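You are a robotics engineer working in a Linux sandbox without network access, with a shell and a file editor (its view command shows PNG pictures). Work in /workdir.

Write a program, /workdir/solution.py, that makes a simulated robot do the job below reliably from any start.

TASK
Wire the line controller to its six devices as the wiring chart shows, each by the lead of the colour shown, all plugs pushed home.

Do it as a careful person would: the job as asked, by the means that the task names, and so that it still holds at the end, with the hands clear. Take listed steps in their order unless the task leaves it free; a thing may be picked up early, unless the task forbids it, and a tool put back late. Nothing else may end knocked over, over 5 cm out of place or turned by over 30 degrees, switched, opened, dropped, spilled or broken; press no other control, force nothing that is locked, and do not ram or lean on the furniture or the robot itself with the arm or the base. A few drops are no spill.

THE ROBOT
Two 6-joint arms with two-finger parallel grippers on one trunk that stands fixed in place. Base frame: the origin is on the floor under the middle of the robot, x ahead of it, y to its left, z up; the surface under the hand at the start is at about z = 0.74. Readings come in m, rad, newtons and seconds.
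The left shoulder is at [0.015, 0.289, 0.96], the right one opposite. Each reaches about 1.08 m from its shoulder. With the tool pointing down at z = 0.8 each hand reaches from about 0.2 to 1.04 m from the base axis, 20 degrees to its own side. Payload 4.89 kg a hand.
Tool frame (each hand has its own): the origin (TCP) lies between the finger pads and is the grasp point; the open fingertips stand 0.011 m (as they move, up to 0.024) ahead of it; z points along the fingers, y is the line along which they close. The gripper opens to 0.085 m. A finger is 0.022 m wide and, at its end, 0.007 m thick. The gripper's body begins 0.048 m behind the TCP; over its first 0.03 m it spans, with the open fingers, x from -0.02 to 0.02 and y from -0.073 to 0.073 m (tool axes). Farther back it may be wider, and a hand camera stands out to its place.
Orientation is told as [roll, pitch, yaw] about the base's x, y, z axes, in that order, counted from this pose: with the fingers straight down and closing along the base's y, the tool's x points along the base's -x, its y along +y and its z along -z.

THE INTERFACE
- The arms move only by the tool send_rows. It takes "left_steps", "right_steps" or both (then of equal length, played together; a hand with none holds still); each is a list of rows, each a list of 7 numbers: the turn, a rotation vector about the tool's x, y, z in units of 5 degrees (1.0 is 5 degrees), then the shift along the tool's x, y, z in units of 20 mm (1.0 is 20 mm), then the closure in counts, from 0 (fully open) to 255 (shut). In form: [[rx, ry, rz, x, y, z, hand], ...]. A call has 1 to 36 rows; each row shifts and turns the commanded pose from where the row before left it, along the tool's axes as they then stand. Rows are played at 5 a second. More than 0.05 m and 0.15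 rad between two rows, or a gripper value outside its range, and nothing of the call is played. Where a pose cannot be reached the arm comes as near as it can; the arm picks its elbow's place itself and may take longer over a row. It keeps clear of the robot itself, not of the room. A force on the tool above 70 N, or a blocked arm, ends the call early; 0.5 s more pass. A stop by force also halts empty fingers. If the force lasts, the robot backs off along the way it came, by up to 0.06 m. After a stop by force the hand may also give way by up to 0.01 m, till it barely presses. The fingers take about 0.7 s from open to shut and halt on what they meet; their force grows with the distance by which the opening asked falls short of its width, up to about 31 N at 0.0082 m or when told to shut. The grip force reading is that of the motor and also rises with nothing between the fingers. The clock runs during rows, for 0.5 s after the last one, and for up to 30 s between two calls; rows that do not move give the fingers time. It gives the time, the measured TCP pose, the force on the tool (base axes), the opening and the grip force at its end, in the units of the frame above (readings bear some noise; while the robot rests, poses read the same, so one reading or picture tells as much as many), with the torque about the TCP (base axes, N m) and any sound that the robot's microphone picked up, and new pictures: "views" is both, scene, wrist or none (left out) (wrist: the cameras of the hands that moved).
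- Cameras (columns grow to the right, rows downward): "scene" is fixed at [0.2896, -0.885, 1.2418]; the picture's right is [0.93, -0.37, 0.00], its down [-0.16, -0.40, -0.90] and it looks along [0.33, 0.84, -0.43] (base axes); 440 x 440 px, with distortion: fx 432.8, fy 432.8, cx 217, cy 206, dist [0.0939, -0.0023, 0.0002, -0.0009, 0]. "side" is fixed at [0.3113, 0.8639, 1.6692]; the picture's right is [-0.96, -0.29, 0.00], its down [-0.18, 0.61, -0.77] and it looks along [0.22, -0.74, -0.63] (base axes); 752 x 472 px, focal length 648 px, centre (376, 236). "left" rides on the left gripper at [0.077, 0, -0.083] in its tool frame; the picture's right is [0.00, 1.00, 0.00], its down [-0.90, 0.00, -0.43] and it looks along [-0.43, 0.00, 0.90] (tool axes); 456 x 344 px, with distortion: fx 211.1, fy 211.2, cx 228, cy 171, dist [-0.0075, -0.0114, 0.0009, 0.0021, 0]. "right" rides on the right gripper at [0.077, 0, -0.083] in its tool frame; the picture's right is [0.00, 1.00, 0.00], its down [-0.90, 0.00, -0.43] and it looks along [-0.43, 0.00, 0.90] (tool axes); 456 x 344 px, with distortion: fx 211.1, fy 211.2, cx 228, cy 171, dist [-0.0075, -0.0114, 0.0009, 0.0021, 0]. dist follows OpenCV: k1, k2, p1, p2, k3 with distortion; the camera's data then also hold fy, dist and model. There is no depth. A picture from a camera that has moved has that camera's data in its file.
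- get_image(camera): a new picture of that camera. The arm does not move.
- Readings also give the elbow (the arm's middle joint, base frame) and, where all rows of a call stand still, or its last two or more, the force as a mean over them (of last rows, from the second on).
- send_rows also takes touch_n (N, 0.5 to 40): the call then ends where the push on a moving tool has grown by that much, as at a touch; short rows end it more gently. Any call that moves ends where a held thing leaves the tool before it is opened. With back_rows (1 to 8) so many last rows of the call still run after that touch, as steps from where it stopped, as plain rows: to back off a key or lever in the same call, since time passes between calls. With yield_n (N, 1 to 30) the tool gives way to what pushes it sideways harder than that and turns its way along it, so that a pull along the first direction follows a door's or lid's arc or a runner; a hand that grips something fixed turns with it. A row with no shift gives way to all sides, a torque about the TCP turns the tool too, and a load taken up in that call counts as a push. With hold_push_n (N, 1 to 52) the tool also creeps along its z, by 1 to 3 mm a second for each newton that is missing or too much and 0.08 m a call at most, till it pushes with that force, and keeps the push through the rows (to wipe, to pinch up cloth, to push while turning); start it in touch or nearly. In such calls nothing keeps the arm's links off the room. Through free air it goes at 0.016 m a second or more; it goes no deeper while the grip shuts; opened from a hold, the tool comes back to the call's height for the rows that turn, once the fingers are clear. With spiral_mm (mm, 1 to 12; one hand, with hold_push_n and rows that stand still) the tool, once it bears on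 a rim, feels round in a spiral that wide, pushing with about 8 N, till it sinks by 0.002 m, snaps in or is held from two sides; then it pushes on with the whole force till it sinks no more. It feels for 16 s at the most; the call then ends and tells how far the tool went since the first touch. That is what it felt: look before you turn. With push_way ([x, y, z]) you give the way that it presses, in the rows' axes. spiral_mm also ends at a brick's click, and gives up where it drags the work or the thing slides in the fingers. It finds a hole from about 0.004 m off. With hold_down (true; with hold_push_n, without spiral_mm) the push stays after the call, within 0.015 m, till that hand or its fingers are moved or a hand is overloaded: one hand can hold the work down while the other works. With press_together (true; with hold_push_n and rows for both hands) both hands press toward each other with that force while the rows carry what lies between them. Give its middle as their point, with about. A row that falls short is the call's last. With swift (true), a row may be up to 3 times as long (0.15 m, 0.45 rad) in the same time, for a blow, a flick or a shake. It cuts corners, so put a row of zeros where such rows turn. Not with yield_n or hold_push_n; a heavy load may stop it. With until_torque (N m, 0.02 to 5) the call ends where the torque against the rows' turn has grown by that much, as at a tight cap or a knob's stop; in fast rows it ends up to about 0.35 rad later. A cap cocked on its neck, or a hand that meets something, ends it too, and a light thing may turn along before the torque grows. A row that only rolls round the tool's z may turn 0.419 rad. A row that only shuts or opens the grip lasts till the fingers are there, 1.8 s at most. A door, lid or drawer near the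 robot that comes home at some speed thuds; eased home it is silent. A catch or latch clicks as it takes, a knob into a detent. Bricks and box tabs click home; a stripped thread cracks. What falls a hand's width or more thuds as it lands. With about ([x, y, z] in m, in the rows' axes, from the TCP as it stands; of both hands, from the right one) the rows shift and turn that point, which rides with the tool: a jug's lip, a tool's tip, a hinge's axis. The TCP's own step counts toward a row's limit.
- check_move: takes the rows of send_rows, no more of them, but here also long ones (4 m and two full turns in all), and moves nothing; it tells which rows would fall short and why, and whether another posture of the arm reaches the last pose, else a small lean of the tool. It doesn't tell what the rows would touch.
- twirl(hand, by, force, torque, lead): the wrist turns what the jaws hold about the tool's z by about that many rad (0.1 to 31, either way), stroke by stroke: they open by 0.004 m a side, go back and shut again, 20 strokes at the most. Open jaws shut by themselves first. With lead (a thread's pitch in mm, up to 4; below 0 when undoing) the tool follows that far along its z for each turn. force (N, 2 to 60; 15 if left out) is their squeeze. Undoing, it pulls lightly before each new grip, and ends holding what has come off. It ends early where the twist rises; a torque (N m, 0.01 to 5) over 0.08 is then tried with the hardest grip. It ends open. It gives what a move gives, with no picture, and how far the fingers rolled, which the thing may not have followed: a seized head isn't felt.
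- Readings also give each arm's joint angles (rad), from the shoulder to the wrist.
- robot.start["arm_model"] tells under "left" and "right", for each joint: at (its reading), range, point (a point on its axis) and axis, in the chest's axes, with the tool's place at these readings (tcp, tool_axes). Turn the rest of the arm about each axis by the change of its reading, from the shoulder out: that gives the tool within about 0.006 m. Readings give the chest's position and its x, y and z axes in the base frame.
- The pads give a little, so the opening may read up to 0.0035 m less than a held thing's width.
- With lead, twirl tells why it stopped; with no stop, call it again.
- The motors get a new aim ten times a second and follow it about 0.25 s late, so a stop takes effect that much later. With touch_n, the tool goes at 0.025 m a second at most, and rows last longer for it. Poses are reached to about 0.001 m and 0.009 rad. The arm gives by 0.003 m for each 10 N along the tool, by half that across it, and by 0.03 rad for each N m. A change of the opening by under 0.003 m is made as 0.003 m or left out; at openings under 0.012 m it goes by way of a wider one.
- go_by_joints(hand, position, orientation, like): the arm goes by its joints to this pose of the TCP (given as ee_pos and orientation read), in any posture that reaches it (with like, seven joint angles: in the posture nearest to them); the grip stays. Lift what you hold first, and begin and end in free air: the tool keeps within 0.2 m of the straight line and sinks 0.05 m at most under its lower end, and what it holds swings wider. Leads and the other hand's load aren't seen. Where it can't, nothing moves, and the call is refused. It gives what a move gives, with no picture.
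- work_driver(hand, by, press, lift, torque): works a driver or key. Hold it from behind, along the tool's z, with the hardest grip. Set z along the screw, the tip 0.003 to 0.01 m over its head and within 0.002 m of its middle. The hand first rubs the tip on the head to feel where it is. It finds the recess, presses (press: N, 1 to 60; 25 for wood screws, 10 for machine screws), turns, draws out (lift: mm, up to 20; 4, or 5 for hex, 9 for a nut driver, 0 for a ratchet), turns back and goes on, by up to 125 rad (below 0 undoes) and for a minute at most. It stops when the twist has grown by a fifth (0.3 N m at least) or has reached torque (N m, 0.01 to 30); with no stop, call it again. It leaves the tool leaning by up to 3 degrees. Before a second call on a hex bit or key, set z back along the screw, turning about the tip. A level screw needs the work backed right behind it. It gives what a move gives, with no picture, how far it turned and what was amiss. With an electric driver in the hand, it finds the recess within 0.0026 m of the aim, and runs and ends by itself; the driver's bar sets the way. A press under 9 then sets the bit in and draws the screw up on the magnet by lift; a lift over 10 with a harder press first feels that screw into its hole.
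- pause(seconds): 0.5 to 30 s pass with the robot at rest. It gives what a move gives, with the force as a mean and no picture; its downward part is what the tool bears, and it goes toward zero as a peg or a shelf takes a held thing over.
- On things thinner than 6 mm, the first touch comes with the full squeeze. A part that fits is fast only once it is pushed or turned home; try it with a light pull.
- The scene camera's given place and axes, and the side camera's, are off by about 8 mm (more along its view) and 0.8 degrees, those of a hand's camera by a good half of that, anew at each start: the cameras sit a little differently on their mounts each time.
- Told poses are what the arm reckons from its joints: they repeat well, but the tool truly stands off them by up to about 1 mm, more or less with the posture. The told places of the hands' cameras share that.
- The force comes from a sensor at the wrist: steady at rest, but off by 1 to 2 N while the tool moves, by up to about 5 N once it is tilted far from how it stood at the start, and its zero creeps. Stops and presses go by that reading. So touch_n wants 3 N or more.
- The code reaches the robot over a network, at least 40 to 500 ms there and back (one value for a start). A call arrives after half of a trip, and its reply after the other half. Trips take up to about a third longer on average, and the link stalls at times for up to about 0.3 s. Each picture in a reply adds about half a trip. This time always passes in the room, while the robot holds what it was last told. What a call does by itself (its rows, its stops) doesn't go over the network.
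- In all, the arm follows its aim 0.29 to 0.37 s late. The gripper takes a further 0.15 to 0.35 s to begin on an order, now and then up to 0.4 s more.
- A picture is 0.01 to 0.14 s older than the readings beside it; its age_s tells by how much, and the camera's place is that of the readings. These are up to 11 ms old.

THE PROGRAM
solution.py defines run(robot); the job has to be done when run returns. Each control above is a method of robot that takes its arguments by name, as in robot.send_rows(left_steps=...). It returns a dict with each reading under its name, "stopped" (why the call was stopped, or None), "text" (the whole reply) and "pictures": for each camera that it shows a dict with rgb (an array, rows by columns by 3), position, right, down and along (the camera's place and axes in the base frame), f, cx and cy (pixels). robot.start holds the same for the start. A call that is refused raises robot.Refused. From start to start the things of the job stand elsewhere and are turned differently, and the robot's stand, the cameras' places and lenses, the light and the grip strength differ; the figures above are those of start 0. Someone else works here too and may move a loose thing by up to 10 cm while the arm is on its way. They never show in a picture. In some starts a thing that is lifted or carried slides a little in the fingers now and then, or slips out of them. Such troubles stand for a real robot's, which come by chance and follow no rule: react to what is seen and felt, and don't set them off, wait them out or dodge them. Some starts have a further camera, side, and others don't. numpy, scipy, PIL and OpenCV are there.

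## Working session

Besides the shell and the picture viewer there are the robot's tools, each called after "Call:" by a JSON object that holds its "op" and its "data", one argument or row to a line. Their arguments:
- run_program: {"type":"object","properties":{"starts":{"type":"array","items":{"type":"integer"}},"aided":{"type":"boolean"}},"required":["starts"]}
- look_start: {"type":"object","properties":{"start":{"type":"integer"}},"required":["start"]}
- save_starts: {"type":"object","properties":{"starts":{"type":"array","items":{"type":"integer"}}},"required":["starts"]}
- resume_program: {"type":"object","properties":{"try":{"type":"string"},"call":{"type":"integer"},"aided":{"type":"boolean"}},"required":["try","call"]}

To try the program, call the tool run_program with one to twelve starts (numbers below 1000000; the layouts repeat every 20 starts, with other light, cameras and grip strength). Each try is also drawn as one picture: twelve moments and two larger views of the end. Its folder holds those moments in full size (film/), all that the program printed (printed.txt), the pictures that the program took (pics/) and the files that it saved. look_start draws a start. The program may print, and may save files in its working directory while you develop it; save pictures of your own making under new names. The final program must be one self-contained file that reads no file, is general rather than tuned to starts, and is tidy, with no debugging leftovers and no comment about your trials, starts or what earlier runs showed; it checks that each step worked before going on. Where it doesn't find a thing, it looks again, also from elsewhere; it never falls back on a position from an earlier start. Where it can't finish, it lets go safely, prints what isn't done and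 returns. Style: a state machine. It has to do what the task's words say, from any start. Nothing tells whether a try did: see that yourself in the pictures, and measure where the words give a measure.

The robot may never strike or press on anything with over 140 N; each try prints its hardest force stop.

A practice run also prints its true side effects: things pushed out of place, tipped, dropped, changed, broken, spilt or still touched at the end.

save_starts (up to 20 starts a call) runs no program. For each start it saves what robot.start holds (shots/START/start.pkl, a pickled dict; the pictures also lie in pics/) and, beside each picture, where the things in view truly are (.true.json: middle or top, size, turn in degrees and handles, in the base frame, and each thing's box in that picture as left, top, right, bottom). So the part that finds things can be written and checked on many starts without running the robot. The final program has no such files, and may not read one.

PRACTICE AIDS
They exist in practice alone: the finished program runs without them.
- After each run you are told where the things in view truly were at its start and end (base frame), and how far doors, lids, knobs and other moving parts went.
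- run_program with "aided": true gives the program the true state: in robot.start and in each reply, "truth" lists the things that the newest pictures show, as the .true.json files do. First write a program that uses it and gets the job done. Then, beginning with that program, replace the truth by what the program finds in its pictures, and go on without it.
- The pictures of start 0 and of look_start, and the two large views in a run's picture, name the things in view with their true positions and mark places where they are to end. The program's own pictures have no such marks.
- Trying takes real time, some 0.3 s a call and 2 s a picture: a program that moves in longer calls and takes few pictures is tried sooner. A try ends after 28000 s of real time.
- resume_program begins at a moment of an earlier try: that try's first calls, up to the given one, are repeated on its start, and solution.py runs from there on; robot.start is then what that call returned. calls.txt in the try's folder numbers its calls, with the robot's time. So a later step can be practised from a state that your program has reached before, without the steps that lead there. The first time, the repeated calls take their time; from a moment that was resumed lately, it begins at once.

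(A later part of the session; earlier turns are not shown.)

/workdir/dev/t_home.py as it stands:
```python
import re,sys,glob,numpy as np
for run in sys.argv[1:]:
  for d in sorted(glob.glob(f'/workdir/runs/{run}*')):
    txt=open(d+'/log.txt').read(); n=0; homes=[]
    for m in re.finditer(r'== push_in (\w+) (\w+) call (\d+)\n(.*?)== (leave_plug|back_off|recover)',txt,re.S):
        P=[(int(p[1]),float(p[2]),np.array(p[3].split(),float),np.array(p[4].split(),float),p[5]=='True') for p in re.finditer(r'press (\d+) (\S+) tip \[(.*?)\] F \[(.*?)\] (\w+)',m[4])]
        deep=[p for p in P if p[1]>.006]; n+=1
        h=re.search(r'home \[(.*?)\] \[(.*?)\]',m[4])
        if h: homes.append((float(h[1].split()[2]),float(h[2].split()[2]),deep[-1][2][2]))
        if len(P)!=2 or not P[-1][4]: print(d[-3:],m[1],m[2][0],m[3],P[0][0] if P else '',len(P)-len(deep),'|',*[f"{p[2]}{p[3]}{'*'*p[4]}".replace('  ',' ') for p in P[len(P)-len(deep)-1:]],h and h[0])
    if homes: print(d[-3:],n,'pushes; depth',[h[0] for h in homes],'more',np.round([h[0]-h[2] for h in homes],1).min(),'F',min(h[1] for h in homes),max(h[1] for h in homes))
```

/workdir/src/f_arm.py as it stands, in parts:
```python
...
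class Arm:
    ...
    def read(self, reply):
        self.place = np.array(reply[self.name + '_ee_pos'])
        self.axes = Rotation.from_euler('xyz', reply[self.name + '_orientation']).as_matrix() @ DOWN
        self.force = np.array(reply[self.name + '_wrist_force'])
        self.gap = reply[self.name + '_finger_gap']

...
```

```bash
cd /workdir; grep -v "^ *#\|view\|peek\|next_plug\|try \|== " runs/026_start122/log.txt | sed 's/  */ /g' | cut -c1-150 | head -60; awk '/== press_home purple/{f=1} f{print} /leave_plug/{if(f)exit}' runs/026_start122/log.txt | sed 's/  */ /g' | cut -c1-150
```

```text
[0] lay at [ 0.3086 -0.2157 0.7469] 180 0.1
[1219] option [('Plug', 0.8, -0.97), ('Plug', 0.0, -0.47)]
[1223] second look [-1.4 0.6] 0.3 0.96 p 0 2
[1227] touch at -0.6
[1230] held [-0.0019 -0. 0.0249] [ 0.7071 -0. 0.7071] 0.012
[1239] slide -0.0034 87.0 27.0
[1239] protrusion 13.4
[1243] floor True -0.3
[1251] press 10 0.0055 tip [ 0.4 -0.6 -2.2] F [2.2 1.2 6.1] False
[1256] press 10 0.016 tip [ -0.6 -1. -11. ] F [ 0.4 -0.6 9.3] True
[1265] home [ -1.5 -0.9 -13. ] [-2.4 2.9 10.7] sank 2.9 0.012
[1276] scan [('orange', [0.582, -0.286], 0.98), ('orange', [0.579, -0.32], 0.98)]
[1282] option [('Plug', 0.8, -1.0), ('Plug', 0.8, -0.99), ('Plug', 0.0, -0.5), ('Plug', 0.0, -0.26)]
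[1286] second look [-0.2 0.5] -0.6 0.98 p -1 2
[1291] touch at -0.1
[1293] held [-0.0021 -0. 0.0247] [0.7071 0. 0.7071] 0.012
[1311] slide -0.003 127.0 29.0
[1311] protrusion 13.6
[1315] floor True -0.8
[1323] press 3 0.0055 tip [-0.2 0.2 -3.3] F [-1.3 -2.8 4.2] False
[1328] press 3 0.016 tip [ 0.1 -0.6 -11.7] F [ 2. -2.8 9.1] True
[1337] home [ -0.1 -0.6 -13.3] [-1. -0.6 12. ] sank 2.1 0.0116
[1345] option [('Plug', 0.8, -0.99), ('Plug', 0.0, -0.49)]
[1350] second look [-0.9 0.7] -0.7 0.97 p 0 2
[1354] touch at -0.3
[1357] held [-0.0017 0. 0.0249] [0.7071 0. 0.7071] 0.012
[1366] slide -0.0036 87.0 19.0
[1366] protrusion 13.4
[1371] floor True -0.4
[1378] press 11 0.0055 tip [ 0.1 -0.5 -3.3] F [0.2 1. 5.3] False
[1383] press 11 0.016 tip [ -0.5 -0.7 -11.4] F [-1.1 1. 9.1] True
[1392] home [ -0.8 -1.1 -13.1] [-2. 2.9 12.6] sank 2.3 0.012
[1412] note unseen {}
[1256] == press_home purple right call 713
 #714 1256.7 r [ 0.6996 -0.1631 0.8166] y90 t-45 e[0.1 0.2 0.2] F[ 0.8 1. -2.5] g0.012 
 #715 1258.5 r [ 0.6992 -0.1637 0.8177] y90 t-45 e[-0.4 -0.6 1.1] F[ 0.3 0.5 -0.8] g0.0208 
 #716 1259.4 r [ 0.6993 -0.1639 0.8209] y90 t-45 e[ 0.1 -0.2 -0.4] F[-0.3 0.7 -0.9] g0.0208 
 #717 1261.4 r [ 0.6992 -0.1638 0.8209] y90 t-45 e[-0.1 0.1 0. ] F[-0.5 0.7 -0.9] g0.0116 
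 #718 1265.1 r [ 0.6994 -0.1642 0.818 ] y90 t-45 e[ 0.2 -0.4 4.1] F[-3.2 -1.7 9.8] g0.012 
[1265] home [ -1.5 -0.9 -13. ] [-2.4 2.9 10.7] sank 2.9 0.012
 #719 1265.9 r [ 0.6993 -0.1641 0.8181] y90 t-45 e[-0.1 0.1 0.1] F[0.1 0.8 0.1] g0.012 
[1266] == leave_plug purple right call 719
```

```bash
cd /workdir; cat > tmp/c.py <<'E'
import re,glob,numpy as np
rows=[]
for d in sorted(glob.glob('/workdir/runs/025*')+glob.glob('/workdir/runs/021*')+glob.glob('/workdir/runs/016*')):
    txt=open(d+'/log.txt').read()
    for m in re.finditer(r'== push_in (\w+) (\w+) call (\d+)\n(.*?)== (leave_plug|back_off|recover)',txt,re.S):
        P=[(int(p[1]),float(p[2]),np.array(p[3].split(),float),np.array(p[4].split(),float),p[5]=='True') for p in re.finditer(r'press (\d+) (\S+) tip \[(.*?)\] F \[(.*?)\] (\w+)',m[4])]
        first=[p for p in P if p[1]<.006]; deep=[p for p in P if p[1]>.006]
        for i,p in enumerate(first):
            out='miss' if i<len(first)-1 or not deep else 'snap' if deep[-1][4] else f'stall{deep[0][2][2]:.0f}'
            if p[2][2]>-2.6: rows.append((p[2][2],p[3][2],out,d[-3:]))
for r in sorted(rows): print(r[0],r[1],r[2],r[3],end=' | ')
E
python tmp/c.py
```

```text
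-2.5 4.4 snap 129 | -2.5 4.6 snap 129 | -2.5 4.7 snap 110 | -2.5 4.7 snap 134 | -2.5 6.2 snap 105 | -2.4 4.5 snap 137 | -2.4 4.8 snap 129 | -2.4 5.9 snap 107 | -2.3 4.0 snap 112 | -2.3 4.2 snap 118 | -2.3 4.7 snap 104 | -2.3 5.1 snap 129 | -2.3 6.6 snap 117 | -2.3 7.2 snap 122 | -2.2 5.8 snap 119 | -2.2 7.0 stall-10 122 | -2.2 7.3 snap 117 | -2.1 5.5 snap 119 | -2.1 5.7 stall-6 105 | -2.0 6.0 snap 117 | -1.9 4.5 stall-7 117 | -1.7 6.1 snap 132 | -1.7 6.1 stall-7 116 | -1.7 7.3 snap 107 | -1.7 7.5 stall-2 134 | -1.7 7.9 snap 107 | -1.7 8.3 snap 129 | -1.6 6.5 stall-8 129 | -1.6 7.9 snap 113 | -1.5 4.2 miss 117 | -1.5 6.0 miss 117 | -1.5 6.2 miss 117 | -1.5 7.2 miss 134 | -1.4 6.4 miss 116 | -1.4 7.1 miss 134 | -1.4 7.1 miss 134 | -1.4 9.1 miss 105 | -1.3 6.9 miss 134 | -1.3 7.1 miss 134 | -1.3 7.2 miss 134 | -1.3 7.3 miss 105 | -1.3 7.3 miss 134 | -1.2 9.3 miss 105 | -1.1 7.1 miss 112 | -1.1 9.1 miss 105 | -1.1 9.3 miss 129 | -1.0 5.6 miss 105 | -1.0 8.5 miss 105 | -1.0 8.6 miss 129 | -0.9 7.4 miss 112 | -0.3 10.0 miss 117 | 
```

```bash
cd /workdir && ls && wc -l src/*.py && cat dev/build.py
```

```text
dev
pics
runs
shots
solution.py
src
src_013
src_015
src_016
src_021
src_025
start0
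tmp
   56 src/a_head.py
  102 src/b_view.py
  133 src/c_board.py
  171 src/d_leads.py
   73 src/e_chart.py
  177 src/f_arm.py
   94 src/g_plan.py
  618 src/h_job.py
 1424 total
"usage: build.py [dev|peek|final] [+extra.py] [resume=RUN:CALL]"
import glob,sys,re,pickle,base64
mode=sys.argv[1] if len(sys.argv)>1 else 'dev'
s=''.join(open(f).read() for f in sorted(glob.glob('/workdir/src/*.py')))
if mode=='final':
    s=''.join(l for l in s.splitlines(True) if not l.rstrip().endswith('# DEV'))
else:
    resume=[]
    for a in sys.argv[2:]:
        if a.startswith('resume='):
            r,c=a[7:].split(':'); c,_,at=c.partition('@'); at=int(at or c)
            clock=[float(l.split()[1]) for l in open(f'/workdir/runs/{r}/calls.txt') if l.split()[0]==str(at)][0]
            resume.append((at,base64.b64encode(pickle.load(open(f'/workdir/runs/{r}/states.pkl','rb'))[int(c)]).decode(),clock))
    s=s.replace('    job = Job(robot)\n    state = job.find_board\n','    job, state = begin(robot)\n')
    s=s.replace('def run(robot):','def run_job(robot):')
    s+=open('/workdir/dev/hooks.py').read().replace('__PEEK__',str(mode=='peek')).replace('__RESUME__',repr(resume))
    s+='''
def run(robot):
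    try: run_job(robot)
    except Exception:
        traceback.print_exc(); debug(traceback.format_exc()); pickle.dump(LOG, open('log.pkl', 'wb')); pickle.dump(STATES, open('states.pkl', 'wb'))
'''
    for a in sys.argv[2:]:
        if a.startswith('+'): s+=open('/workdir/'+a[1:]).read()
compile(s,'solution.py','exec'); open('/workdir/solution.py','w').write(s); print(len(s.splitlines()),'lines')
```

```bash
cd /workdir && cat src/a_head.py src/b_view.py src/c_board.py
```

```text
"""Wire the line controller to its six devices as the chart shows.

Every plug is taken off the bench with the hand leaning 45 degrees over its cord, so that a quarter
turn of the wrist stands it upright; it is then pushed into its socket until it snaps.
"""
import contextlib
import copy

import cv2
import numpy as np
from scipy.optimize import least_squares, linear_sum_assignment
from scipy.spatial.transform import Rotation

HANDS = ('left', 'right')
SIDE = {'left': 1, 'right': -1}
UP = np.array([0.0, 0.0, 1.0])
DOWN = np.diag([-1.0, 1.0, -1.0])
BENCH_Z = 0.74
CAMERA_AT = np.array([0.077, 0.0, -0.083])

# The board, in its own frame: origin on the bench under the middle of the device sockets, x toward
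# the controller, y to the left. Sockets 0-5 are the devices' and 6-11 the ports 1-6, from the left.
DEVICE_TOP, PORT_TOP = 0.0343, 0.0483
SOCKETS = np.array([[0.0, 0.053 * (2.5 - i), DEVICE_TOP] for i in range(6)]
                   + [[0.120, 0.040 * (2.5 - i), PORT_TOP] for i in range(6)])
PLATE = (-0.084, 0.164, -0.162, 0.162)
CONTROLLER = (0.081, 0.154, -0.129, 0.129)
DEVICE_ROW = (-0.074, 0.016, -0.156, 0.156)


def unit(v):
    return np.asarray(v, float) / np.linalg.norm(v)


def turn_z(angle):
    return Rotation.from_euler('z', angle).as_matrix()


def heading(angle):
    return np.stack([np.cos(angle), np.sin(angle), np.zeros_like(angle, float)], -1)


def bearing(way):
    return np.arctan2(way[1], way[0])


def tool_axes(yaw=0.0, tilt=0.0):
    """Tool frame turned by yaw; a positive tilt swings the fingers toward the camera's side."""
    return Rotation.from_euler('ZY', [yaw, tilt]).as_matrix() @ DOWN


def within(points, box, margin=0.0):
    x, y = points[..., 0], points[..., 1]
    return (x > box[0] - margin) & (x < box[1] + margin) & (y > box[2] - margin) & (y < box[3] + margin)


# ---------------------------------------------------------------- pictures

class Camera:
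    """What is learnt about a hand camera: its error on the mount and its colour cast."""

    def __init__(self):
        self.mount = np.zeros(6)
        self.balance = np.ones(3, np.float32)
        self.level = 130.0


class View:
    """One picture of a hand camera, with its geometry."""

    def __init__(self, picture, camera, gap):
        self.camera = camera
        self.raw = np.asarray(picture['rgb'], np.float32)
        self.told_place = np.array(picture['position'], float)
        u, _, vt = np.linalg.svd(np.array([picture['right'], picture['down'], picture['along']], float).T)
        self.told_axes = u @ vt
        self.focal = np.array([picture['f'], picture.get('fy', picture['f'])], float)
        self.centre = np.array([picture['cx'], picture['cy']], float)
        self.dist = np.array(picture.get('dist', [0.0] * 5), float)
        self.free = self.clear_of_hand(gap)
        self.cache = {}

    def clear_of_hand(self, gap):
        """Mask of the pixels that the hand's own fingers and body leave free."""
        height, width = self.raw.shape[:2]
        dark = (cv2.blur(self.raw, (3, 3)).max(axis=2) < 62).astype(np.uint8)
        dark[:height // 2] = 0
        _, labels = cv2.connectedComponents(cv2.morphologyEx(dark, cv2.MORPH_OPEN, np.ones((5, 5), np.uint8)))
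        hand = np.isin(labels, np.setdiff1d(labels[-4], [0])).astype(np.uint8)
        tip = 0.024 - 0.013 * (gap / 0.085) ** 2
        for side in (-1, 1):
            box = np.array([[x, side * (gap / 2 + y), z] for x in (-0.012, 0.012) for y in (-0.001, 0.010)
                            for z in (tip + 0.001, tip - 0.05)]) - CAMERA_AT
            local = box @ np.array([[0, 1, 0], [-0.903, 0, -0.43], [-0.43, 0, 0.903]]).T - self.camera.mount[:3]
            cv2.fillConvexPoly(hand, cv2.convexHull(self.to_pixels(local).astype(np.int32)), 1)
        free = 1 - cv2.dilate(hand, np.ones((9, 9), np.uint8))
        free[[0, -1]] = free[:, [0, -1]] = 0
        return free.astype(np.float32)

    @property
    def rgb(self):
        return np.minimum(self.raw * self.camera.balance, 255 * self.camera.balance.min())

    @property
    def shade(self):
        """The picture in units of the bench's green, which evens out the exposure."""
        if 'shade' not in self.cache:
            rgb = self.rgb
            green = rgb[..., 1][(greenness(rgb) > 0.9) & (self.free > 0)]
            if len(green) > 8000:
                self.camera.level = float(np.percentile(green, 60))
            self.cache['shade'] = rgb / np.float32(self.camera.level)
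        return self.cache['shade']

    def layers(self, colour):
        """Two images in one: the likeness to a lead's colour, and to the black of a plug's sleeve."""
        if colour not in self.cache:
            self.cache[colour] = cv2.merge([likeness(self.shade, colour), ramp(self.shade.max(axis=2), 0.85, 0.45)])
        return self.cache[colour]

    def pose(self, mount=None):
        mount = self.camera.mount if mount is None else mount
        return (self.told_place + self.told_axes @ mount[:3],
                self.told_axes @ Rotation.from_rotvec(mount[3:]).as_matrix())

    def to_pixels(self, local):
        depth = np.maximum(local[..., 2], 1e-3)
        x, y = np.clip(local[..., 0] / depth, -2, 2), np.clip(local[..., 1] / depth, -2, 2)
        k1, k2, p1, p2, k3 = self.dist
        r = x * x + y * y
        gain = 1 + r * (k1 + r * (k2 + r * k3))
        return np.stack([x * gain + 2 * p1 * x * y + p2 * (r + 2 * x * x),
                         y * gain + p1 * (r + 2 * y * y) + 2 * p2 * x * y], -1) * self.focal + self.centre

    def project(self, points, mount=None):
        place, axes = self.pose(mount)
        return self.to_pixels((np.asarray(points) - place) @ axes)

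    def sample(self, points, image=None):
        """Values of the picture (or of an image like it) at a 2-D array of points, and where they are seen."""
        pixels = self.project(points).astype(np.float32)
        values = cv2.remap(self.rgb if image is None else image, pixels, None, cv2.INTER_LINEAR,
                           borderMode=cv2.BORDER_REPLICATE)
        return values, cv2.remap(self.free, pixels, None, cv2.INTER_NEAREST) > 0


def grid(box, z, step):
    """Points of a level rectangle; rows run along x, columns along y."""
    x, y = np.meshgrid(np.arange(box[0], box[1], step), np.arange(box[2], box[3], step), indexing='ij')
    return np.stack([x, y, np.full_like(x, z)], -1)


def greenness(rgb):
    """About 1 on the green bench top, 0 on anything else."""
    r, g, b = np.moveaxis(rgb, -1, 0)
    return np.clip(np.minimum((g - r) / (g + 10) - 0.15, (g - b) / (g + 10) + 0.12) * 5, 0, 1)


# ---------------------------------------------------------------- the board

class Frame:
    """An upright frame that stands on the bench."""

    def __init__(self, x, y, z, yaw):
        self.origin, self.yaw = np.array([x, y, z]), yaw
        self.axes = turn_z(yaw)

    def to_base(self, points):
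        return np.asarray(points) @ self.axes.T + self.origin

    def to_local(self, points):
        return (np.asarray(points) - self.origin) @ self.axes


def spot_board(views):
    """Rough pose of the board: a dark controller and a row of devices on a light plate."""
    step, reach = 0.004, 0.2
    area = (0.25, 1.15, -0.6, 0.6)
    layers = []
    for z, measure in ((0.0, 'green'), (DEVICE_TOP, 'green'), (0.005, 'light'), (PORT_TOP, 'slate')):
        points = grid(area, BENCH_Z + z, step)
        total, count = np.zeros(points.shape[:2], np.float32), np.full(points.shape[:2], 1e-3, np.float32)
        for view in views:
            rgb, seen = view.sample(points)
            level = np.percentile(view.rgb[view.free > 0].min(axis=1), 97)
            green = greenness(rgb)
            value = {'green': green > 0.5,
                     'light': rgb.min(axis=2) > 0.55 * level,
                     'slate': (green < 0.5) & (rgb.max(axis=2) < 0.65 * level) & (rgb[..., 2] > 1.1 * rgb[..., 0])}
            total += (2.0 * value[measure] - 1) * seen
            count += seen
        layers.append(total / count)
    patch = grid((-reach, reach + step / 2, -reach, reach + step / 2), 0.0, step)
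    best = (-1.0, None)
    for yaw in np.radians(np.arange(-30, 30.1, 1.5)):
        local = patch @ turn_z(yaw)
        trough = within(local, (0.035, 0.06, -0.15, 0.15))
        stencils = (1.0 * (within(local, PLATE, 0.025) & (local[..., 0] < 0.15)) - 2.0 * within(local, PLATE, 0.01)
                    + 1.0 * within(local, (-0.07, 0.17, -0.147, 0.147), 0.005),
                    -1.0 * within(local, DEVICE_ROW, -0.004),
                    1.0 * trough - 1.0 * within(local, CONTROLLER, -0.015),
                    2.0 * within(local, CONTROLLER) - 1.0 * within(local, (0.095, 0.154, -0.129, 0.129), 0.012))
        score = sum(cv2.matchTemplate(layer, (stencil / np.abs(stencil).sum()).astype(np.float32), cv2.TM_CCORR)
                    for layer, stencil in zip(layers, stencils)) / len(layers)
        i, j = np.unravel_index(score.argmax(), score.shape)
        if score[i, j] > best[0]:
            best = (score[i, j], Frame(area[0] + reach + i * step, area[2] + reach + j * step, BENCH_Z, yaw))
    return best[1] if best[0] > 0.45 else None


def socket_response(view, board, index, reach):
    """How much each spot within reach of a socket's supposed place looks like a small disc on a plain top."""
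    step, pad = 0.0005, 14
    half = int(round(reach / step)) + pad
    offsets = grid((-half * step, (half + 0.5) * step) * 2, 0.0, step)
    rgb, seen = view.sample(board.to_base(SOCKETS[index] + offsets))
    rgb = np.log(rgb + 25)
    radius = np.hypot(*np.mgrid[-pad:pad + 1, -pad:pad + 1]) * step

    def mean(image, inner, outer):
        kernel = np.clip((outer - radius) / step + 0.5, 0, 1) * np.clip((radius - inner) / step + 0.5, 0, 1)
        return cv2.filter2D(image, -1, (kernel / kernel.sum()).astype(np.float32))

    around, square = mean(rgb, 0.0045, 0.0068), (rgb * rgb).sum(axis=2)
    rough = mean(square, 0.0045, 0.0068) - (around * around).sum(axis=2)
    differs = mean(square, -1, 0.0034) + ((around - 2 * mean(rgb, -1, 0.0034)) * around).sum(axis=2)
    response = np.sqrt(np.maximum(differs, 0)) - 1.3 * np.sqrt(np.maximum(rough, 0))
    response[mean(seen.astype(np.float32), -1, 0.0068) < 0.999] = 0
    return response[pad:-pad, pad:-pad], offsets[pad:-pad, pad:-pad]


def centre_of_socket(view, board, index, offset):
    """Refine a socket's place to the point about which its picture is symmetric; None where there is none."""
    rings = np.array([r * heading(a) for r in np.arange(0.001, 0.0051, 0.0005) for a in np.arange(12) * np.pi / 12])
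    image = np.log(cv2.GaussianBlur(view.rgb, (0, 0), 0.6) + 25)
    for step in (0.0004, 0.0001):
        trials = offset + grid((-4 * step, 4.5 * step) * 2, 0.0, step).reshape(-1, 1, 3)
        one, _ = view.sample(board.to_base(SOCKETS[index] + trials + rings), image)
        other, _ = view.sample(board.to_base(SOCKETS[index] + trials - rings), image)
        both = np.concatenate([one, other], axis=1)
        skew = ((one - other) ** 2).mean(axis=(1, 2)) / (both.var(axis=1).mean(axis=1) + 1e-5)
        offset = trials[skew.argmin(), 0]
    return board.to_base(SOCKETS[index] + offset) if skew.min() < 0.45 else None


def sight_sockets(view, board, reach):
    """Pixels of the sockets that a view shows, by index, when the board is known to within reach."""
    maps = [socket_response(view, board, index, reach + 0.003) for index in range(12)]
    offsets = maps[0][1]
    widened = [cv2.dilate(np.clip(response, 0, 0.15), np.ones((7, 7), np.uint8)) for response, _ in maps]
    best = (-1.0, None)
    for slant in np.linspace(-1, 1, 9) * reach * 4:
        shifts = slant * np.cross(UP, SOCKETS - SOCKETS.mean(axis=0))
        total = sum(np.roll(response, -np.round(shift[:2] / 0.0005).astype(int), (0, 1))
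                    for response, shift in zip(widened, shifts))
        total = cv2.blur(total, (5, 5))
        if total.max() > best[0]:
            best = (total.max(), offsets[np.unravel_index(total.argmax(), total.shape)] + shifts)
    sightings = {}
    for index, ((response, _), expected) in enumerate(zip(maps, best[1])):
        response = response * (np.linalg.norm(offsets - expected, axis=2) < 0.004)
        if response.max() > 0.04:
            point = centre_of_socket(view, board, index, offsets[np.unravel_index(response.argmax(), response.shape)])
            if point is not None:
                sightings[index] = view.project(point)
    return sightings


def calibrate(views, board):
    """Fit the board's pose and the camera's mount to the sockets in views from several sides."""
    camera = views[0].camera
    prior = np.array([0.004] * 3 + [0.008] * 3)
    for reach in (0.014, 0.003):
        sightings = [(view, sight_sockets(view, board, reach)) for view in views]
        sightings = [(view, list(found), np.array(list(found.values()))) for view, found in sightings if len(found) > 3]
        if len(sightings) < 3:
            return None

        def misses(x):
            sockets = Frame(*x[:4]).to_base(SOCKETS)
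            return np.concatenate([view.project(sockets[indices], x[4:]) - pixels
                                   for view, indices, pixels in sightings])

        fit = least_squares(lambda x: np.r_[misses(x).ravel(), 0.4 * x[4:] / prior, 0.4 * (x[2] - BENCH_Z) / 0.0003],
                            np.r_[board.origin, board.yaw, camera.mount], loss='soft_l1', f_scale=0.4, x_scale=1e-3)
        board, camera.mount = Frame(*fit.x[:4]), fit.x[4:]
    errors = np.linalg.norm(misses(fit.x), axis=1)
    debug('calibration', len(errors), [len(s[1]) for s in sightings], np.percentile(errors, [50, 90, 100]).round(2), (fit.x * 1000).round(1))  # DEV
    return board if (errors < 1.0).sum() >= 22 else None
```

```bash
cd /workdir && cat src/d_leads.py src/e_chart.py src/g_plan.py
```

```text
# ---------------------------------------------------------------- plugs and cords

# Lead colours: hue in degrees, its tolerance, and the colour in units of the bench's green.
COLOURS = {'red': (2, 12, (1.50, 0.50, 0.45)), 'orange': (25, 10, (1.75, 0.95, 0.42)),
           'yellow': (53, 13, (1.75, 1.52, 0.52)), 'blue': (217, 16, (0.42, 0.80, 1.55)),
           'purple': (273, 22, (1.02, 0.62, 1.40)), 'white': (None, None, (1.70, 1.68, 1.66))}
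PLUG_RADIUS, CORD_RADIUS, HALF_BODY, TO_TIP = 0.006, 0.002, 0.014, 0.0235


def ramp(value, low, high):
    return np.clip((value - low) / (high - low), 0, 1)


def balance_colours(views, board):
    """Set the camera's white balance from the board's grey plate."""
    samples = []
    for view in views:
        rgb, seen = view.sample(board.to_base(grid((0.035, 0.06, -0.14, 0.14), 0.005, 0.002)), view.raw)
        samples.append(rgb[seen & (rgb.min(axis=2) > 100)])
    samples = np.concatenate(samples)
    samples = samples[samples.max(axis=1) <= max(250, np.percentile(samples.max(axis=1), 20))]
    grey = np.median(samples / samples.mean(axis=1, keepdims=True), axis=0)
    views[0].camera.balance = (1 / grey).astype(np.float32)


def likeness(shade, colour):
    """How well colours, given in units of the bench's green, match a lead's own (0 to 1)."""
    hue, saturation, value = cv2.split(cv2.cvtColor(shade, cv2.COLOR_RGB2HSV))
    own_hue, tolerance, own = COLOURS[colour]
    if own_hue is None:
        return ramp(saturation, 0.32, 0.18) * ramp(value, 0.95, 1.25)
    off = np.abs((hue - own_hue + 180) % 360 - 180) / tolerance
    return ramp(off, 1.4, 0.8) * ramp(saturation, 0.22, 0.36) * ramp(value / max(own), 0.48, 0.66)


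class Plug:
    """A plug as seen: the middle of its body and the way its pin points."""

    def __init__(self, colour, centre, way, score=0.0):
        self.colour, self.centre, self.way, self.score = colour, np.array(centre), unit(way), score

    def along(self, distance):
        return self.centre + distance * self.way

    def seen_from(self, pose):
        """The same plug in the frame of a tool that has closed on it."""
        centred = np.array([1, 0, 1])
        return type(self)(self.colour, centred * ((self.centre - pose.place) @ pose.axes), centred * (self.way @ pose.axes))


class Cord(Plug):
    """A straight stretch of a cord, which points to its nearer plug."""


def stencil(alongs, acrosses):
    return np.array([(a, c) for a in alongs for c in acrosses]) * 0.001


def beside(centres, ways, spots):
    """Points at (along, across) offsets from level plugs; one row of points for each plug."""
    centres, ways = np.atleast_2d(centres)[:, None], np.atleast_2d(ways)[:, None]
    return centres + spots[:, :1] * ways + spots[:, 1:] * np.cross(UP, ways)


PLUG_PARTS = {'body': stencil((-12.5, -9, -4.5, 0, 4.5, 9, 12.5), (-4, 0, 4)),
              'flank': stencil((-11, -5.5, 0, 5.5, 11), (-8, 8)),
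              'ends': stencil((-16.5, 16.5), (-4.5, 4.5)),
              'sleeve': stencil((-17, -19, -21, -23), (-2, 2)),
              'pin': stencil((17, 19, 21), (-1, 1)),
              'cord': stencil((-28, -32), (-3, -1.5, 0, 1.5, 3))}


# Stages of a search for a plug's pose: the step in place, the turns and the pitches to try.
FROM_ABOVE = ((0.0025, np.arange(-180, 180, 10), 0), (0.001, np.arange(-9, 10, 3), 0), (0.0003, np.arange(-3, 4), 0))
FROM_TWO_SIDES = ((0.001, np.arange(-9, 10, 3), np.arange(-12, 25, 4)), (0.0004, np.arange(-3, 4), np.arange(-4, 5)))


def plug_scores(view, colour, centres, ways):
    """How well a plug at each of these poses matches the picture; 1 is a clean plug on a plain ground."""
    across = np.cross(ways, centres - view.pose()[0])
    across /= np.linalg.norm(across, axis=1, keepdims=True) + 1e-9
    spots = np.concatenate(list(PLUG_PARTS.values()))
    points = centres[:, None] + spots[:, :1] * ways[:, None] + spots[:, 1:] * across[:, None]
    values, seen = view.sample(points, view.layers(colour))
    values[~seen] = 0
    cuts = np.cumsum([len(part) for part in PLUG_PARTS.values()])[:-1]
    own, dark = (dict(zip(PLUG_PARTS, np.split(values[..., k], cuts, axis=1))) for k in (0, 1))
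    shape = own['body'].mean(axis=1) - 0.5 * own['flank'].mean(axis=1) - 0.25 * own['ends'].mean(axis=1)
    sleeve = dark['sleeve'].mean(axis=1) - 0.3 * dark['pin'].mean(axis=1)
    return 0.65 * shape + 0.25 * sleeve + 0.1 * own['cord'].max(axis=1)


def fit_lying_plug(views, colour, centre, stages, angle=0.0):
    """The best pose of a plug near a point, as it lies when pressed flat, and how far its cord's curl tips it pin down."""
    pose = np.array([centre[0], centre[1], angle, 0.0])
    for step, turns, pitches in stages:
        shifts = step * np.arange(-3, 4)
        trials = pose + np.stack(np.meshgrid(shifts, shifts, np.radians(turns), np.radians(pitches)), -1).reshape(-1, 4)
        x, y, angle, pitch = trials.T
        centres = np.c_[x, y, centre[2] + PLUG_RADIUS * (np.cos(pitch) - 1) + HALF_BODY * np.abs(np.sin(pitch))]
        ways = np.c_[np.cos(angle) * np.cos(pitch), np.sin(angle) * np.cos(pitch), -np.sin(pitch)]
        each = np.array([plug_scores(view, colour, centres, ways) for view in views])
        scores = each.mean(axis=0)
        best = scores.argmax()
        pose = trials[(scores >= scores[best] - 0.004) & (np.abs(angle - angle[best]) < 0.2)].mean(axis=0)
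    return Plug(colour, [*pose[:2], centre[2]], heading(pose[2]), min(scores[best], each[-1, best])), pose[3]


def lying_plugs(view, bench, board, colours, area):
    """The plugs of these colours that lie on the bench within an area of the board's frame."""
    points = board.to_base(grid(area, PLUG_RADIUS, 0.002))
    shown = ~bench.hides(view, points)
    found = []
    for colour in colours:
        values, seen = view.sample(points, view.layers(colour))
        thick = cv2.GaussianBlur(values[..., 0] * (seen & shown), (0, 0), 2.0)
        peak = cv2.GaussianBlur(thick, (0, 0), 2.0) * (thick > 0.55)
        spots = np.argwhere((peak > 0) & (peak >= cv2.dilate(peak, np.ones((7, 7), np.uint8))))
        spots = sorted(map(tuple, spots), key=lambda spot: abs(peak[spot] - 0.65))[:8]
        found += [fit_lying_plug([view], colour, points[spot], FROM_ABOVE)[0] for spot in spots]
    return distinct([plug for plug in found if plug.score > 0.68])


def lying_cords(view, bench, board, colour, area):
    """Stretches of a cord within an area of the board's frame, scored by the bare bench on both sides."""
    points = board.to_base(grid(area, CORD_RADIUS, 0.003))
    values, seen = view.sample(points, view.layers(colour))
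    spots = points[(values[..., 0] > 0.5) & seen & ~bench.hides(view, points)][:2000]
    if len(spots) == 0:
        return []
    ways = heading(np.repeat(np.radians(range(0, 180, 12)), len(spots)))
    centres = np.resize(spots, ways.shape)
    own = view.sample(beside(centres, ways, stencil(range(-15, 16, 5), (0,))), view.layers(colour))[0][..., 0]
    rgb, seen = view.sample(beside(centres, ways, stencil(range(-14, 15, 4), (-16, -13, -10, -7, 7, 10, 13, 16))))
    scores = own.mean(axis=1) * (ramp(greenness(rgb), 0.2, 0.7) * seen).mean(axis=1) ** 3
    return distinct([Cord(colour, centres[k], ways[k], scores[k]) for k in np.flatnonzero(scores > 0.6)])


def distinct(plugs):
    kept = []
    for plug in sorted(plugs, key=lambda plug: -plug.score):
        if all(np.linalg.norm(plug.centre - other.centre) > 0.0105 for other in kept):
            kept.append(plug)
    return kept


def stands_in(view, mouth, colour):
    """Whether a plug of this colour is seen upright in a socket, with its sleeve at the height of one that is home."""
    across = unit(np.cross(UP, mouth - view.pose()[0]))
    (body, body_seen), (sleeve, sleeve_seen) = (
        view.sample([mouth + spots[:, :1] * UP + spots[:, 1:] * across], view.shade)
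        for spots in (stencil(range(2, 19, 4), (-3.5, 0, 3.5)), stencil((30, 33, 36), (-2, 0, 2))))
    return min((likeness(1.25 * body, colour) * body_seen).mean(),
               (ramp(sleeve.max(axis=2), 0.85, 0.45) * sleeve_seen).mean()) > 0.33


def slide_in_fingers(view, plug):
    """How far a held plug has slid toward its pin, by the edge between body and sleeve; None if that is not seen."""
    shifts = np.arange(-0.010, 0.0061, 0.0002)
    across = unit(np.cross(plug.way, plug.centre - view.pose()[0]))
    front = unit(np.cross(plug.way, across))
    spots = np.vstack([stencil((1, 2, 3, 5), (-1.5, 0, 1.5)), stencil((-1, -2, -3, -5), (-1.5, 0, 1.5))])
    points = (plug.along(-HALF_BODY) + 0.005 * front + (shifts[:, None, None] + spots[:, :1]) * plug.way
              + spots[:, 1:] * across)
    level = cv2.GaussianBlur(view.rgb.max(axis=2), (0, 0), 0.8)
    body, sleeve = (part.mean(axis=1) for part in np.split(view.sample(points, level)[0], 2, axis=1))
    best = (body - sleeve).argmax()
    debug('slide', round(shifts[best], 4), body[best].round(), sleeve[best].round())  # DEV
    return shifts[best] + 0.0018 if body[best] > 1.5 * sleeve[best] else None


# ---------------------------------------------------------------- the chart

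CHART_LEAN, CHART_HALF_WIDTH = np.radians(30), 0.214
CHART_ROWS = 0.2265 - 0.0397 * np.arange(6)


def chart_spots(ups, lefts):
    """Points of each of the chart's rows, in its own frame: origin under its middle, x away from the reader."""
    up, left = np.moveaxis(stencil(ups, lefts) + np.c_[CHART_ROWS, 0 * CHART_ROWS][:, None], -1, 0)
    return np.stack([up * np.sin(CHART_LEAN), left, 0.002 + up * np.cos(CHART_LEAN)], -1)


def locate_chart(view, board):
    """Pose of the chart behind the board, from the pattern of its port badges and lead bars."""
    inked = np.hstack([chart_spots((-9, 0, 9), (155, 181)), chart_spots((-8.5,), (130, 60, -10))]).reshape(-1, 3)
    blank = np.hstack([chart_spots((-19, 19), (168,)), chart_spots((0,), (195,)), chart_spots((8,), (140, -20)),
                       chart_spots((-19,), (130, -10))]).reshape(-1, 3)
    paper = view.rgb.min(axis=2)
    ink = ramp(paper / np.percentile(paper[view.free > 0], 93), 0.8, 0.45).astype(np.float32)
    pose, score = np.array([0.25, 0.0, 0.0]), 0.0
    for blur, steps, counts in ((1.5, (0.006, 0.008, 0.04), (15, 32, 5)), (0.7, (0.0015, 0.002, 0.01), (4, 4, 4))):
        image = cv2.GaussianBlur(ink, (0, 0), blur)
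        xs, ys, yaws = (value + step * np.arange(-n, n + 1) for value, step, n in zip(pose, steps, counts))
        places = np.array([[x, y, 0.0] for x in xs for y in ys])
        score = -1.0
        for yaw in yaws:
            points = places[:, None] + np.vstack([inked, blank]) @ turn_z(yaw).T
            values, seen = view.sample(board.to_base(points), image)
            values[~seen] = 0.5
            scores = values[:, :len(inked)].mean(axis=1) - values[:, len(inked):].mean(axis=1)
            if scores.max() > score:
                score, pose = scores.max(), np.r_[places[scores.argmax(), :2], yaw]
    debug('chart', pose, score)  # DEV
    return Frame(*board.to_base([*pose[:2], 0.0]), board.yaw + pose[2]) if score > 0.55 else None


def match_colours(these, those):
    """For each of these colours, the index of its match among those; None unless the match is clear."""
    def signature(colours):
        logs = np.log(np.asarray(colours) / np.mean(colours) + 0.25)
        return logs - 0.5 * logs.mean(axis=1, keepdims=True)

    costs = np.linalg.norm(signature(these)[:, None] - signature(those), axis=2)
    match = linear_sum_assignment(costs)[1]
    own = costs[np.arange(len(match)), match]
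    swaps = costs[:, match] + costs[:, match].T - own - own[:, None]
    debug('match', own.max().round(2), np.sort(swaps, axis=None)[len(match)].round(2))  # DEV
    return match if own.max() < 0.6 and np.sort(swaps, axis=None)[len(match)] > 0.08 else None


def median_colours(views, patches):
    """The colour of each patch of points; None if one of them is hidden."""
    rgb, seen = (np.concatenate(part, axis=1) for part in zip(*(view.sample(patches) for view in views)))
    if seen.mean(axis=1).min() < 0.3:
        return None
    return np.array([np.median(row[shown], axis=0) for row, shown in zip(rgb, seen)])


def read_chart(view, chart, board_views, board):
    """For ports 1 to 6, the lead's colour and the index of the device whose housing has the swatch's colour."""
    bars = median_colours([view], chart.to_base(chart_spots((-8.5,), range(-15, 140, 10))))
    swatches = median_colours([view], chart.to_base(chart_spots((-7, 0, 7), (-37, -44, -51))))
    tops = np.pad(stencil((-10, -5, 0, 5, 10), (-17, -13, -9, 9, 13, 17)), ((0, 0), (0, 1)))
    housings = median_colours(board_views, board.to_base(SOCKETS[:6, None] + tops))
    if bars is None or swatches is None or housings is None:
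        return None
    colours = match_colours(bars, [own for _, _, own in COLOURS.values()])
    devices = match_colours(swatches, housings)
    if colours is None or devices is None:
        return None
    return [(list(COLOURS)[colour], int(device)) for colour, device in zip(colours, devices)]


# ---------------------------------------------------------------- room on the bench

BENCH_AREA = (-0.40, 0.32, -0.62, 0.42)
BEFORE_BOARD = (-0.40, 0.0, -0.185, 0.185)
# Balls that enclose the hand with its fingers nearly shut: x, y, z in the tool's frame, and the radius.
HAND = np.array([(x, side * y, z, radius) for side in (-1, 1) for x, y, z, radius in (
    (0.0, 0.010, 0.010, 0.012), (0.0, 0.020, -0.015, 0.018), (0.0, 0.040, -0.050, 0.026), (0.0, 0.035, -0.085, 0.032),
    (-0.035, 0.010, -0.095, 0.026), (0.077, 0.008, -0.095, 0.028), (0.0, 0.0, -0.150, 0.050), (0.0, 0.0, -0.242, 0.080))])


class Bench:
    """What stands on the bench, and where its top was last seen bare."""
    STEP = 0.004

    def __init__(self, board, chart):
        self.board, self.chart = board, chart
        self.points = board.to_base(grid(BENCH_AREA, 0.003, self.STEP))
        self.cluttered = np.ones(self.points.shape[:2], np.float32)
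        self.filled = set()

    def note(self, view):
        rgb, seen = view.sample(self.points)
        rays = self.points - view.pose()[0]
        seen &= np.hypot(rays[..., 0], rays[..., 1]) < -1.1 * rays[..., 2]
        self.cluttered[seen] = ramp(greenness(rgb), 0.9, 0.4)[seen]

    def clutter(self, points):
        cells = np.round((self.board.to_local(points)[..., :2] - BENCH_AREA[::2]) / self.STEP).astype(int)
        inside = ((cells >= 0) & (cells < self.cluttered.shape)).all(axis=-1)
        cells[~inside] = 0
        return np.where(inside, self.cluttered[cells[..., 0], cells[..., 1]], 1.0)

    def hides(self, view, points):
        """Which of these points lie under the board or the chart, or are hidden by them."""
        local, eye = self.board.to_local(points), self.board.to_local(view.pose()[0])
        hidden = within(local, PLATE, -0.004)
        for box, top in ((DEVICE_ROW, DEVICE_TOP), (CONTROLLER, PORT_TOP)):
            for z in (top / 3, top * 2 / 3, top):
                hidden |= within(local + (eye - local) * (z - local[..., 2:]) / (eye[2] - local[..., 2:]), box)
        return hidden | within(self.chart.to_local(points), (-0.005, 1.0, -CHART_HALF_WIDTH, CHART_HALF_WIDTH), 0.01)

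    def clearance(self, pose):
        """The least room between the hand and the board, the plugs that stand in it, or the chart."""
        balls = pose.place + HAND[:, :3] @ pose.axes.T
        boxes = [(PLATE, 0.006), (DEVICE_ROW, DEVICE_TOP), ((-0.074, -0.044, *DEVICE_ROW[2:]), 0.058), (CONTROLLER, PORT_TOP)]
        boxes += [((x - 0.012, x + 0.012, y - 0.012, y + 0.012), z + 0.055) for x, y, z in SOCKETS[sorted(self.filled)]]
        local = self.board.to_local(balls)
        gaps = [np.linalg.norm(local - np.clip(local, [*box[::2], -1], [*box[1::2], top]), axis=1) for box, top in boxes]
        local = self.chart.to_local(balls) @ Rotation.from_euler('y', CHART_LEAN).as_matrix()
        gaps.append(np.linalg.norm(local - np.clip(local, [0, -CHART_HALF_WIDTH, -1], [1, CHART_HALF_WIDTH, 0.31]), axis=1) - 0.01)
        return (np.min(gaps, axis=0) - HAND[:, 3]).min()


def slanted_grasp(plug):
    """The fingers' lowest corner on the bench a little behind the plug's middle, the hand leaning over its cord."""
    return Pose.putting(FINGER_CORNER, plug.along(-0.007) - PLUG_RADIUS * UP, bearing(-plug.way), SLANT)


def upright_grasp(plug):
    """The fingers straight down round a plug or a cord, turned the shorter way."""
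    yaw, radius = bearing(-plug.way), CORD_RADIUS if isinstance(plug, Cord) else PLUG_RADIUS
    return Pose.putting(FINGERTIP, plug.centre - radius * UP, yaw if abs(yaw) < 1.9 else bearing(plug.way), 0.0)


def finger_room(view, plug, grasp):
    """The best sideways shift of a grasp, and how much lies where the fingers then come down and close."""
    alongs = range(-13, 4, 2) if grasp.tilt else range(-12, 13, 2)
    options = []
    for shift in (0, -2.5, 2.5):
        acrosses = [side * across for side in (-1, 1) for across in np.arange(8.5, 18 + side * shift)]
        rgb, seen = view.sample(beside(plug.centre - 0.002 * UP, plug.way, stencil(alongs, acrosses)))
        options.append((np.where(seen, ramp(greenness(rgb), 0.7, 0.2), 1.0).mean() + 0.008 * abs(shift), shift))
    clutter, shift = min(options)
    return grasp.shifted(0.001 * shift * np.cross(UP, plug.way)), clutter


def descent(aloft, end, profile):
    """Poses from one pose to another, with the fingertips at the profile's heights over the bench."""
    poses = []
    for share, height, turned in profile:
        spot = (1 - share) * (aloft.place + aloft.axes @ FINGERTIP) + share * (end.place + end.axes @ FINGERTIP)
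        hand = aloft.toward(end, turned)
        poses.append(Pose.putting(FINGERTIP, np.r_[spot[:2], BENCH_Z + height], hand.yaw, hand.tilt))
    return poses


def held_aloft(arm, spot, height, yaw):
    """A pose that holds a plug high over a spot, leaning toward the shoulder as far as the reach asks."""
    place = np.r_[spot[:2], BENCH_Z + height + 0.02]
    outward = bearing(place - arm.shoulder)
    return arm.first_in_reach(Pose(place, yaw + turn * (outward - yaw), -lean * SLANT)
                              for turn, lean in ((0, 0), (0, 0.5), (0, 1), (0.5, 1), (1, 1)))
```

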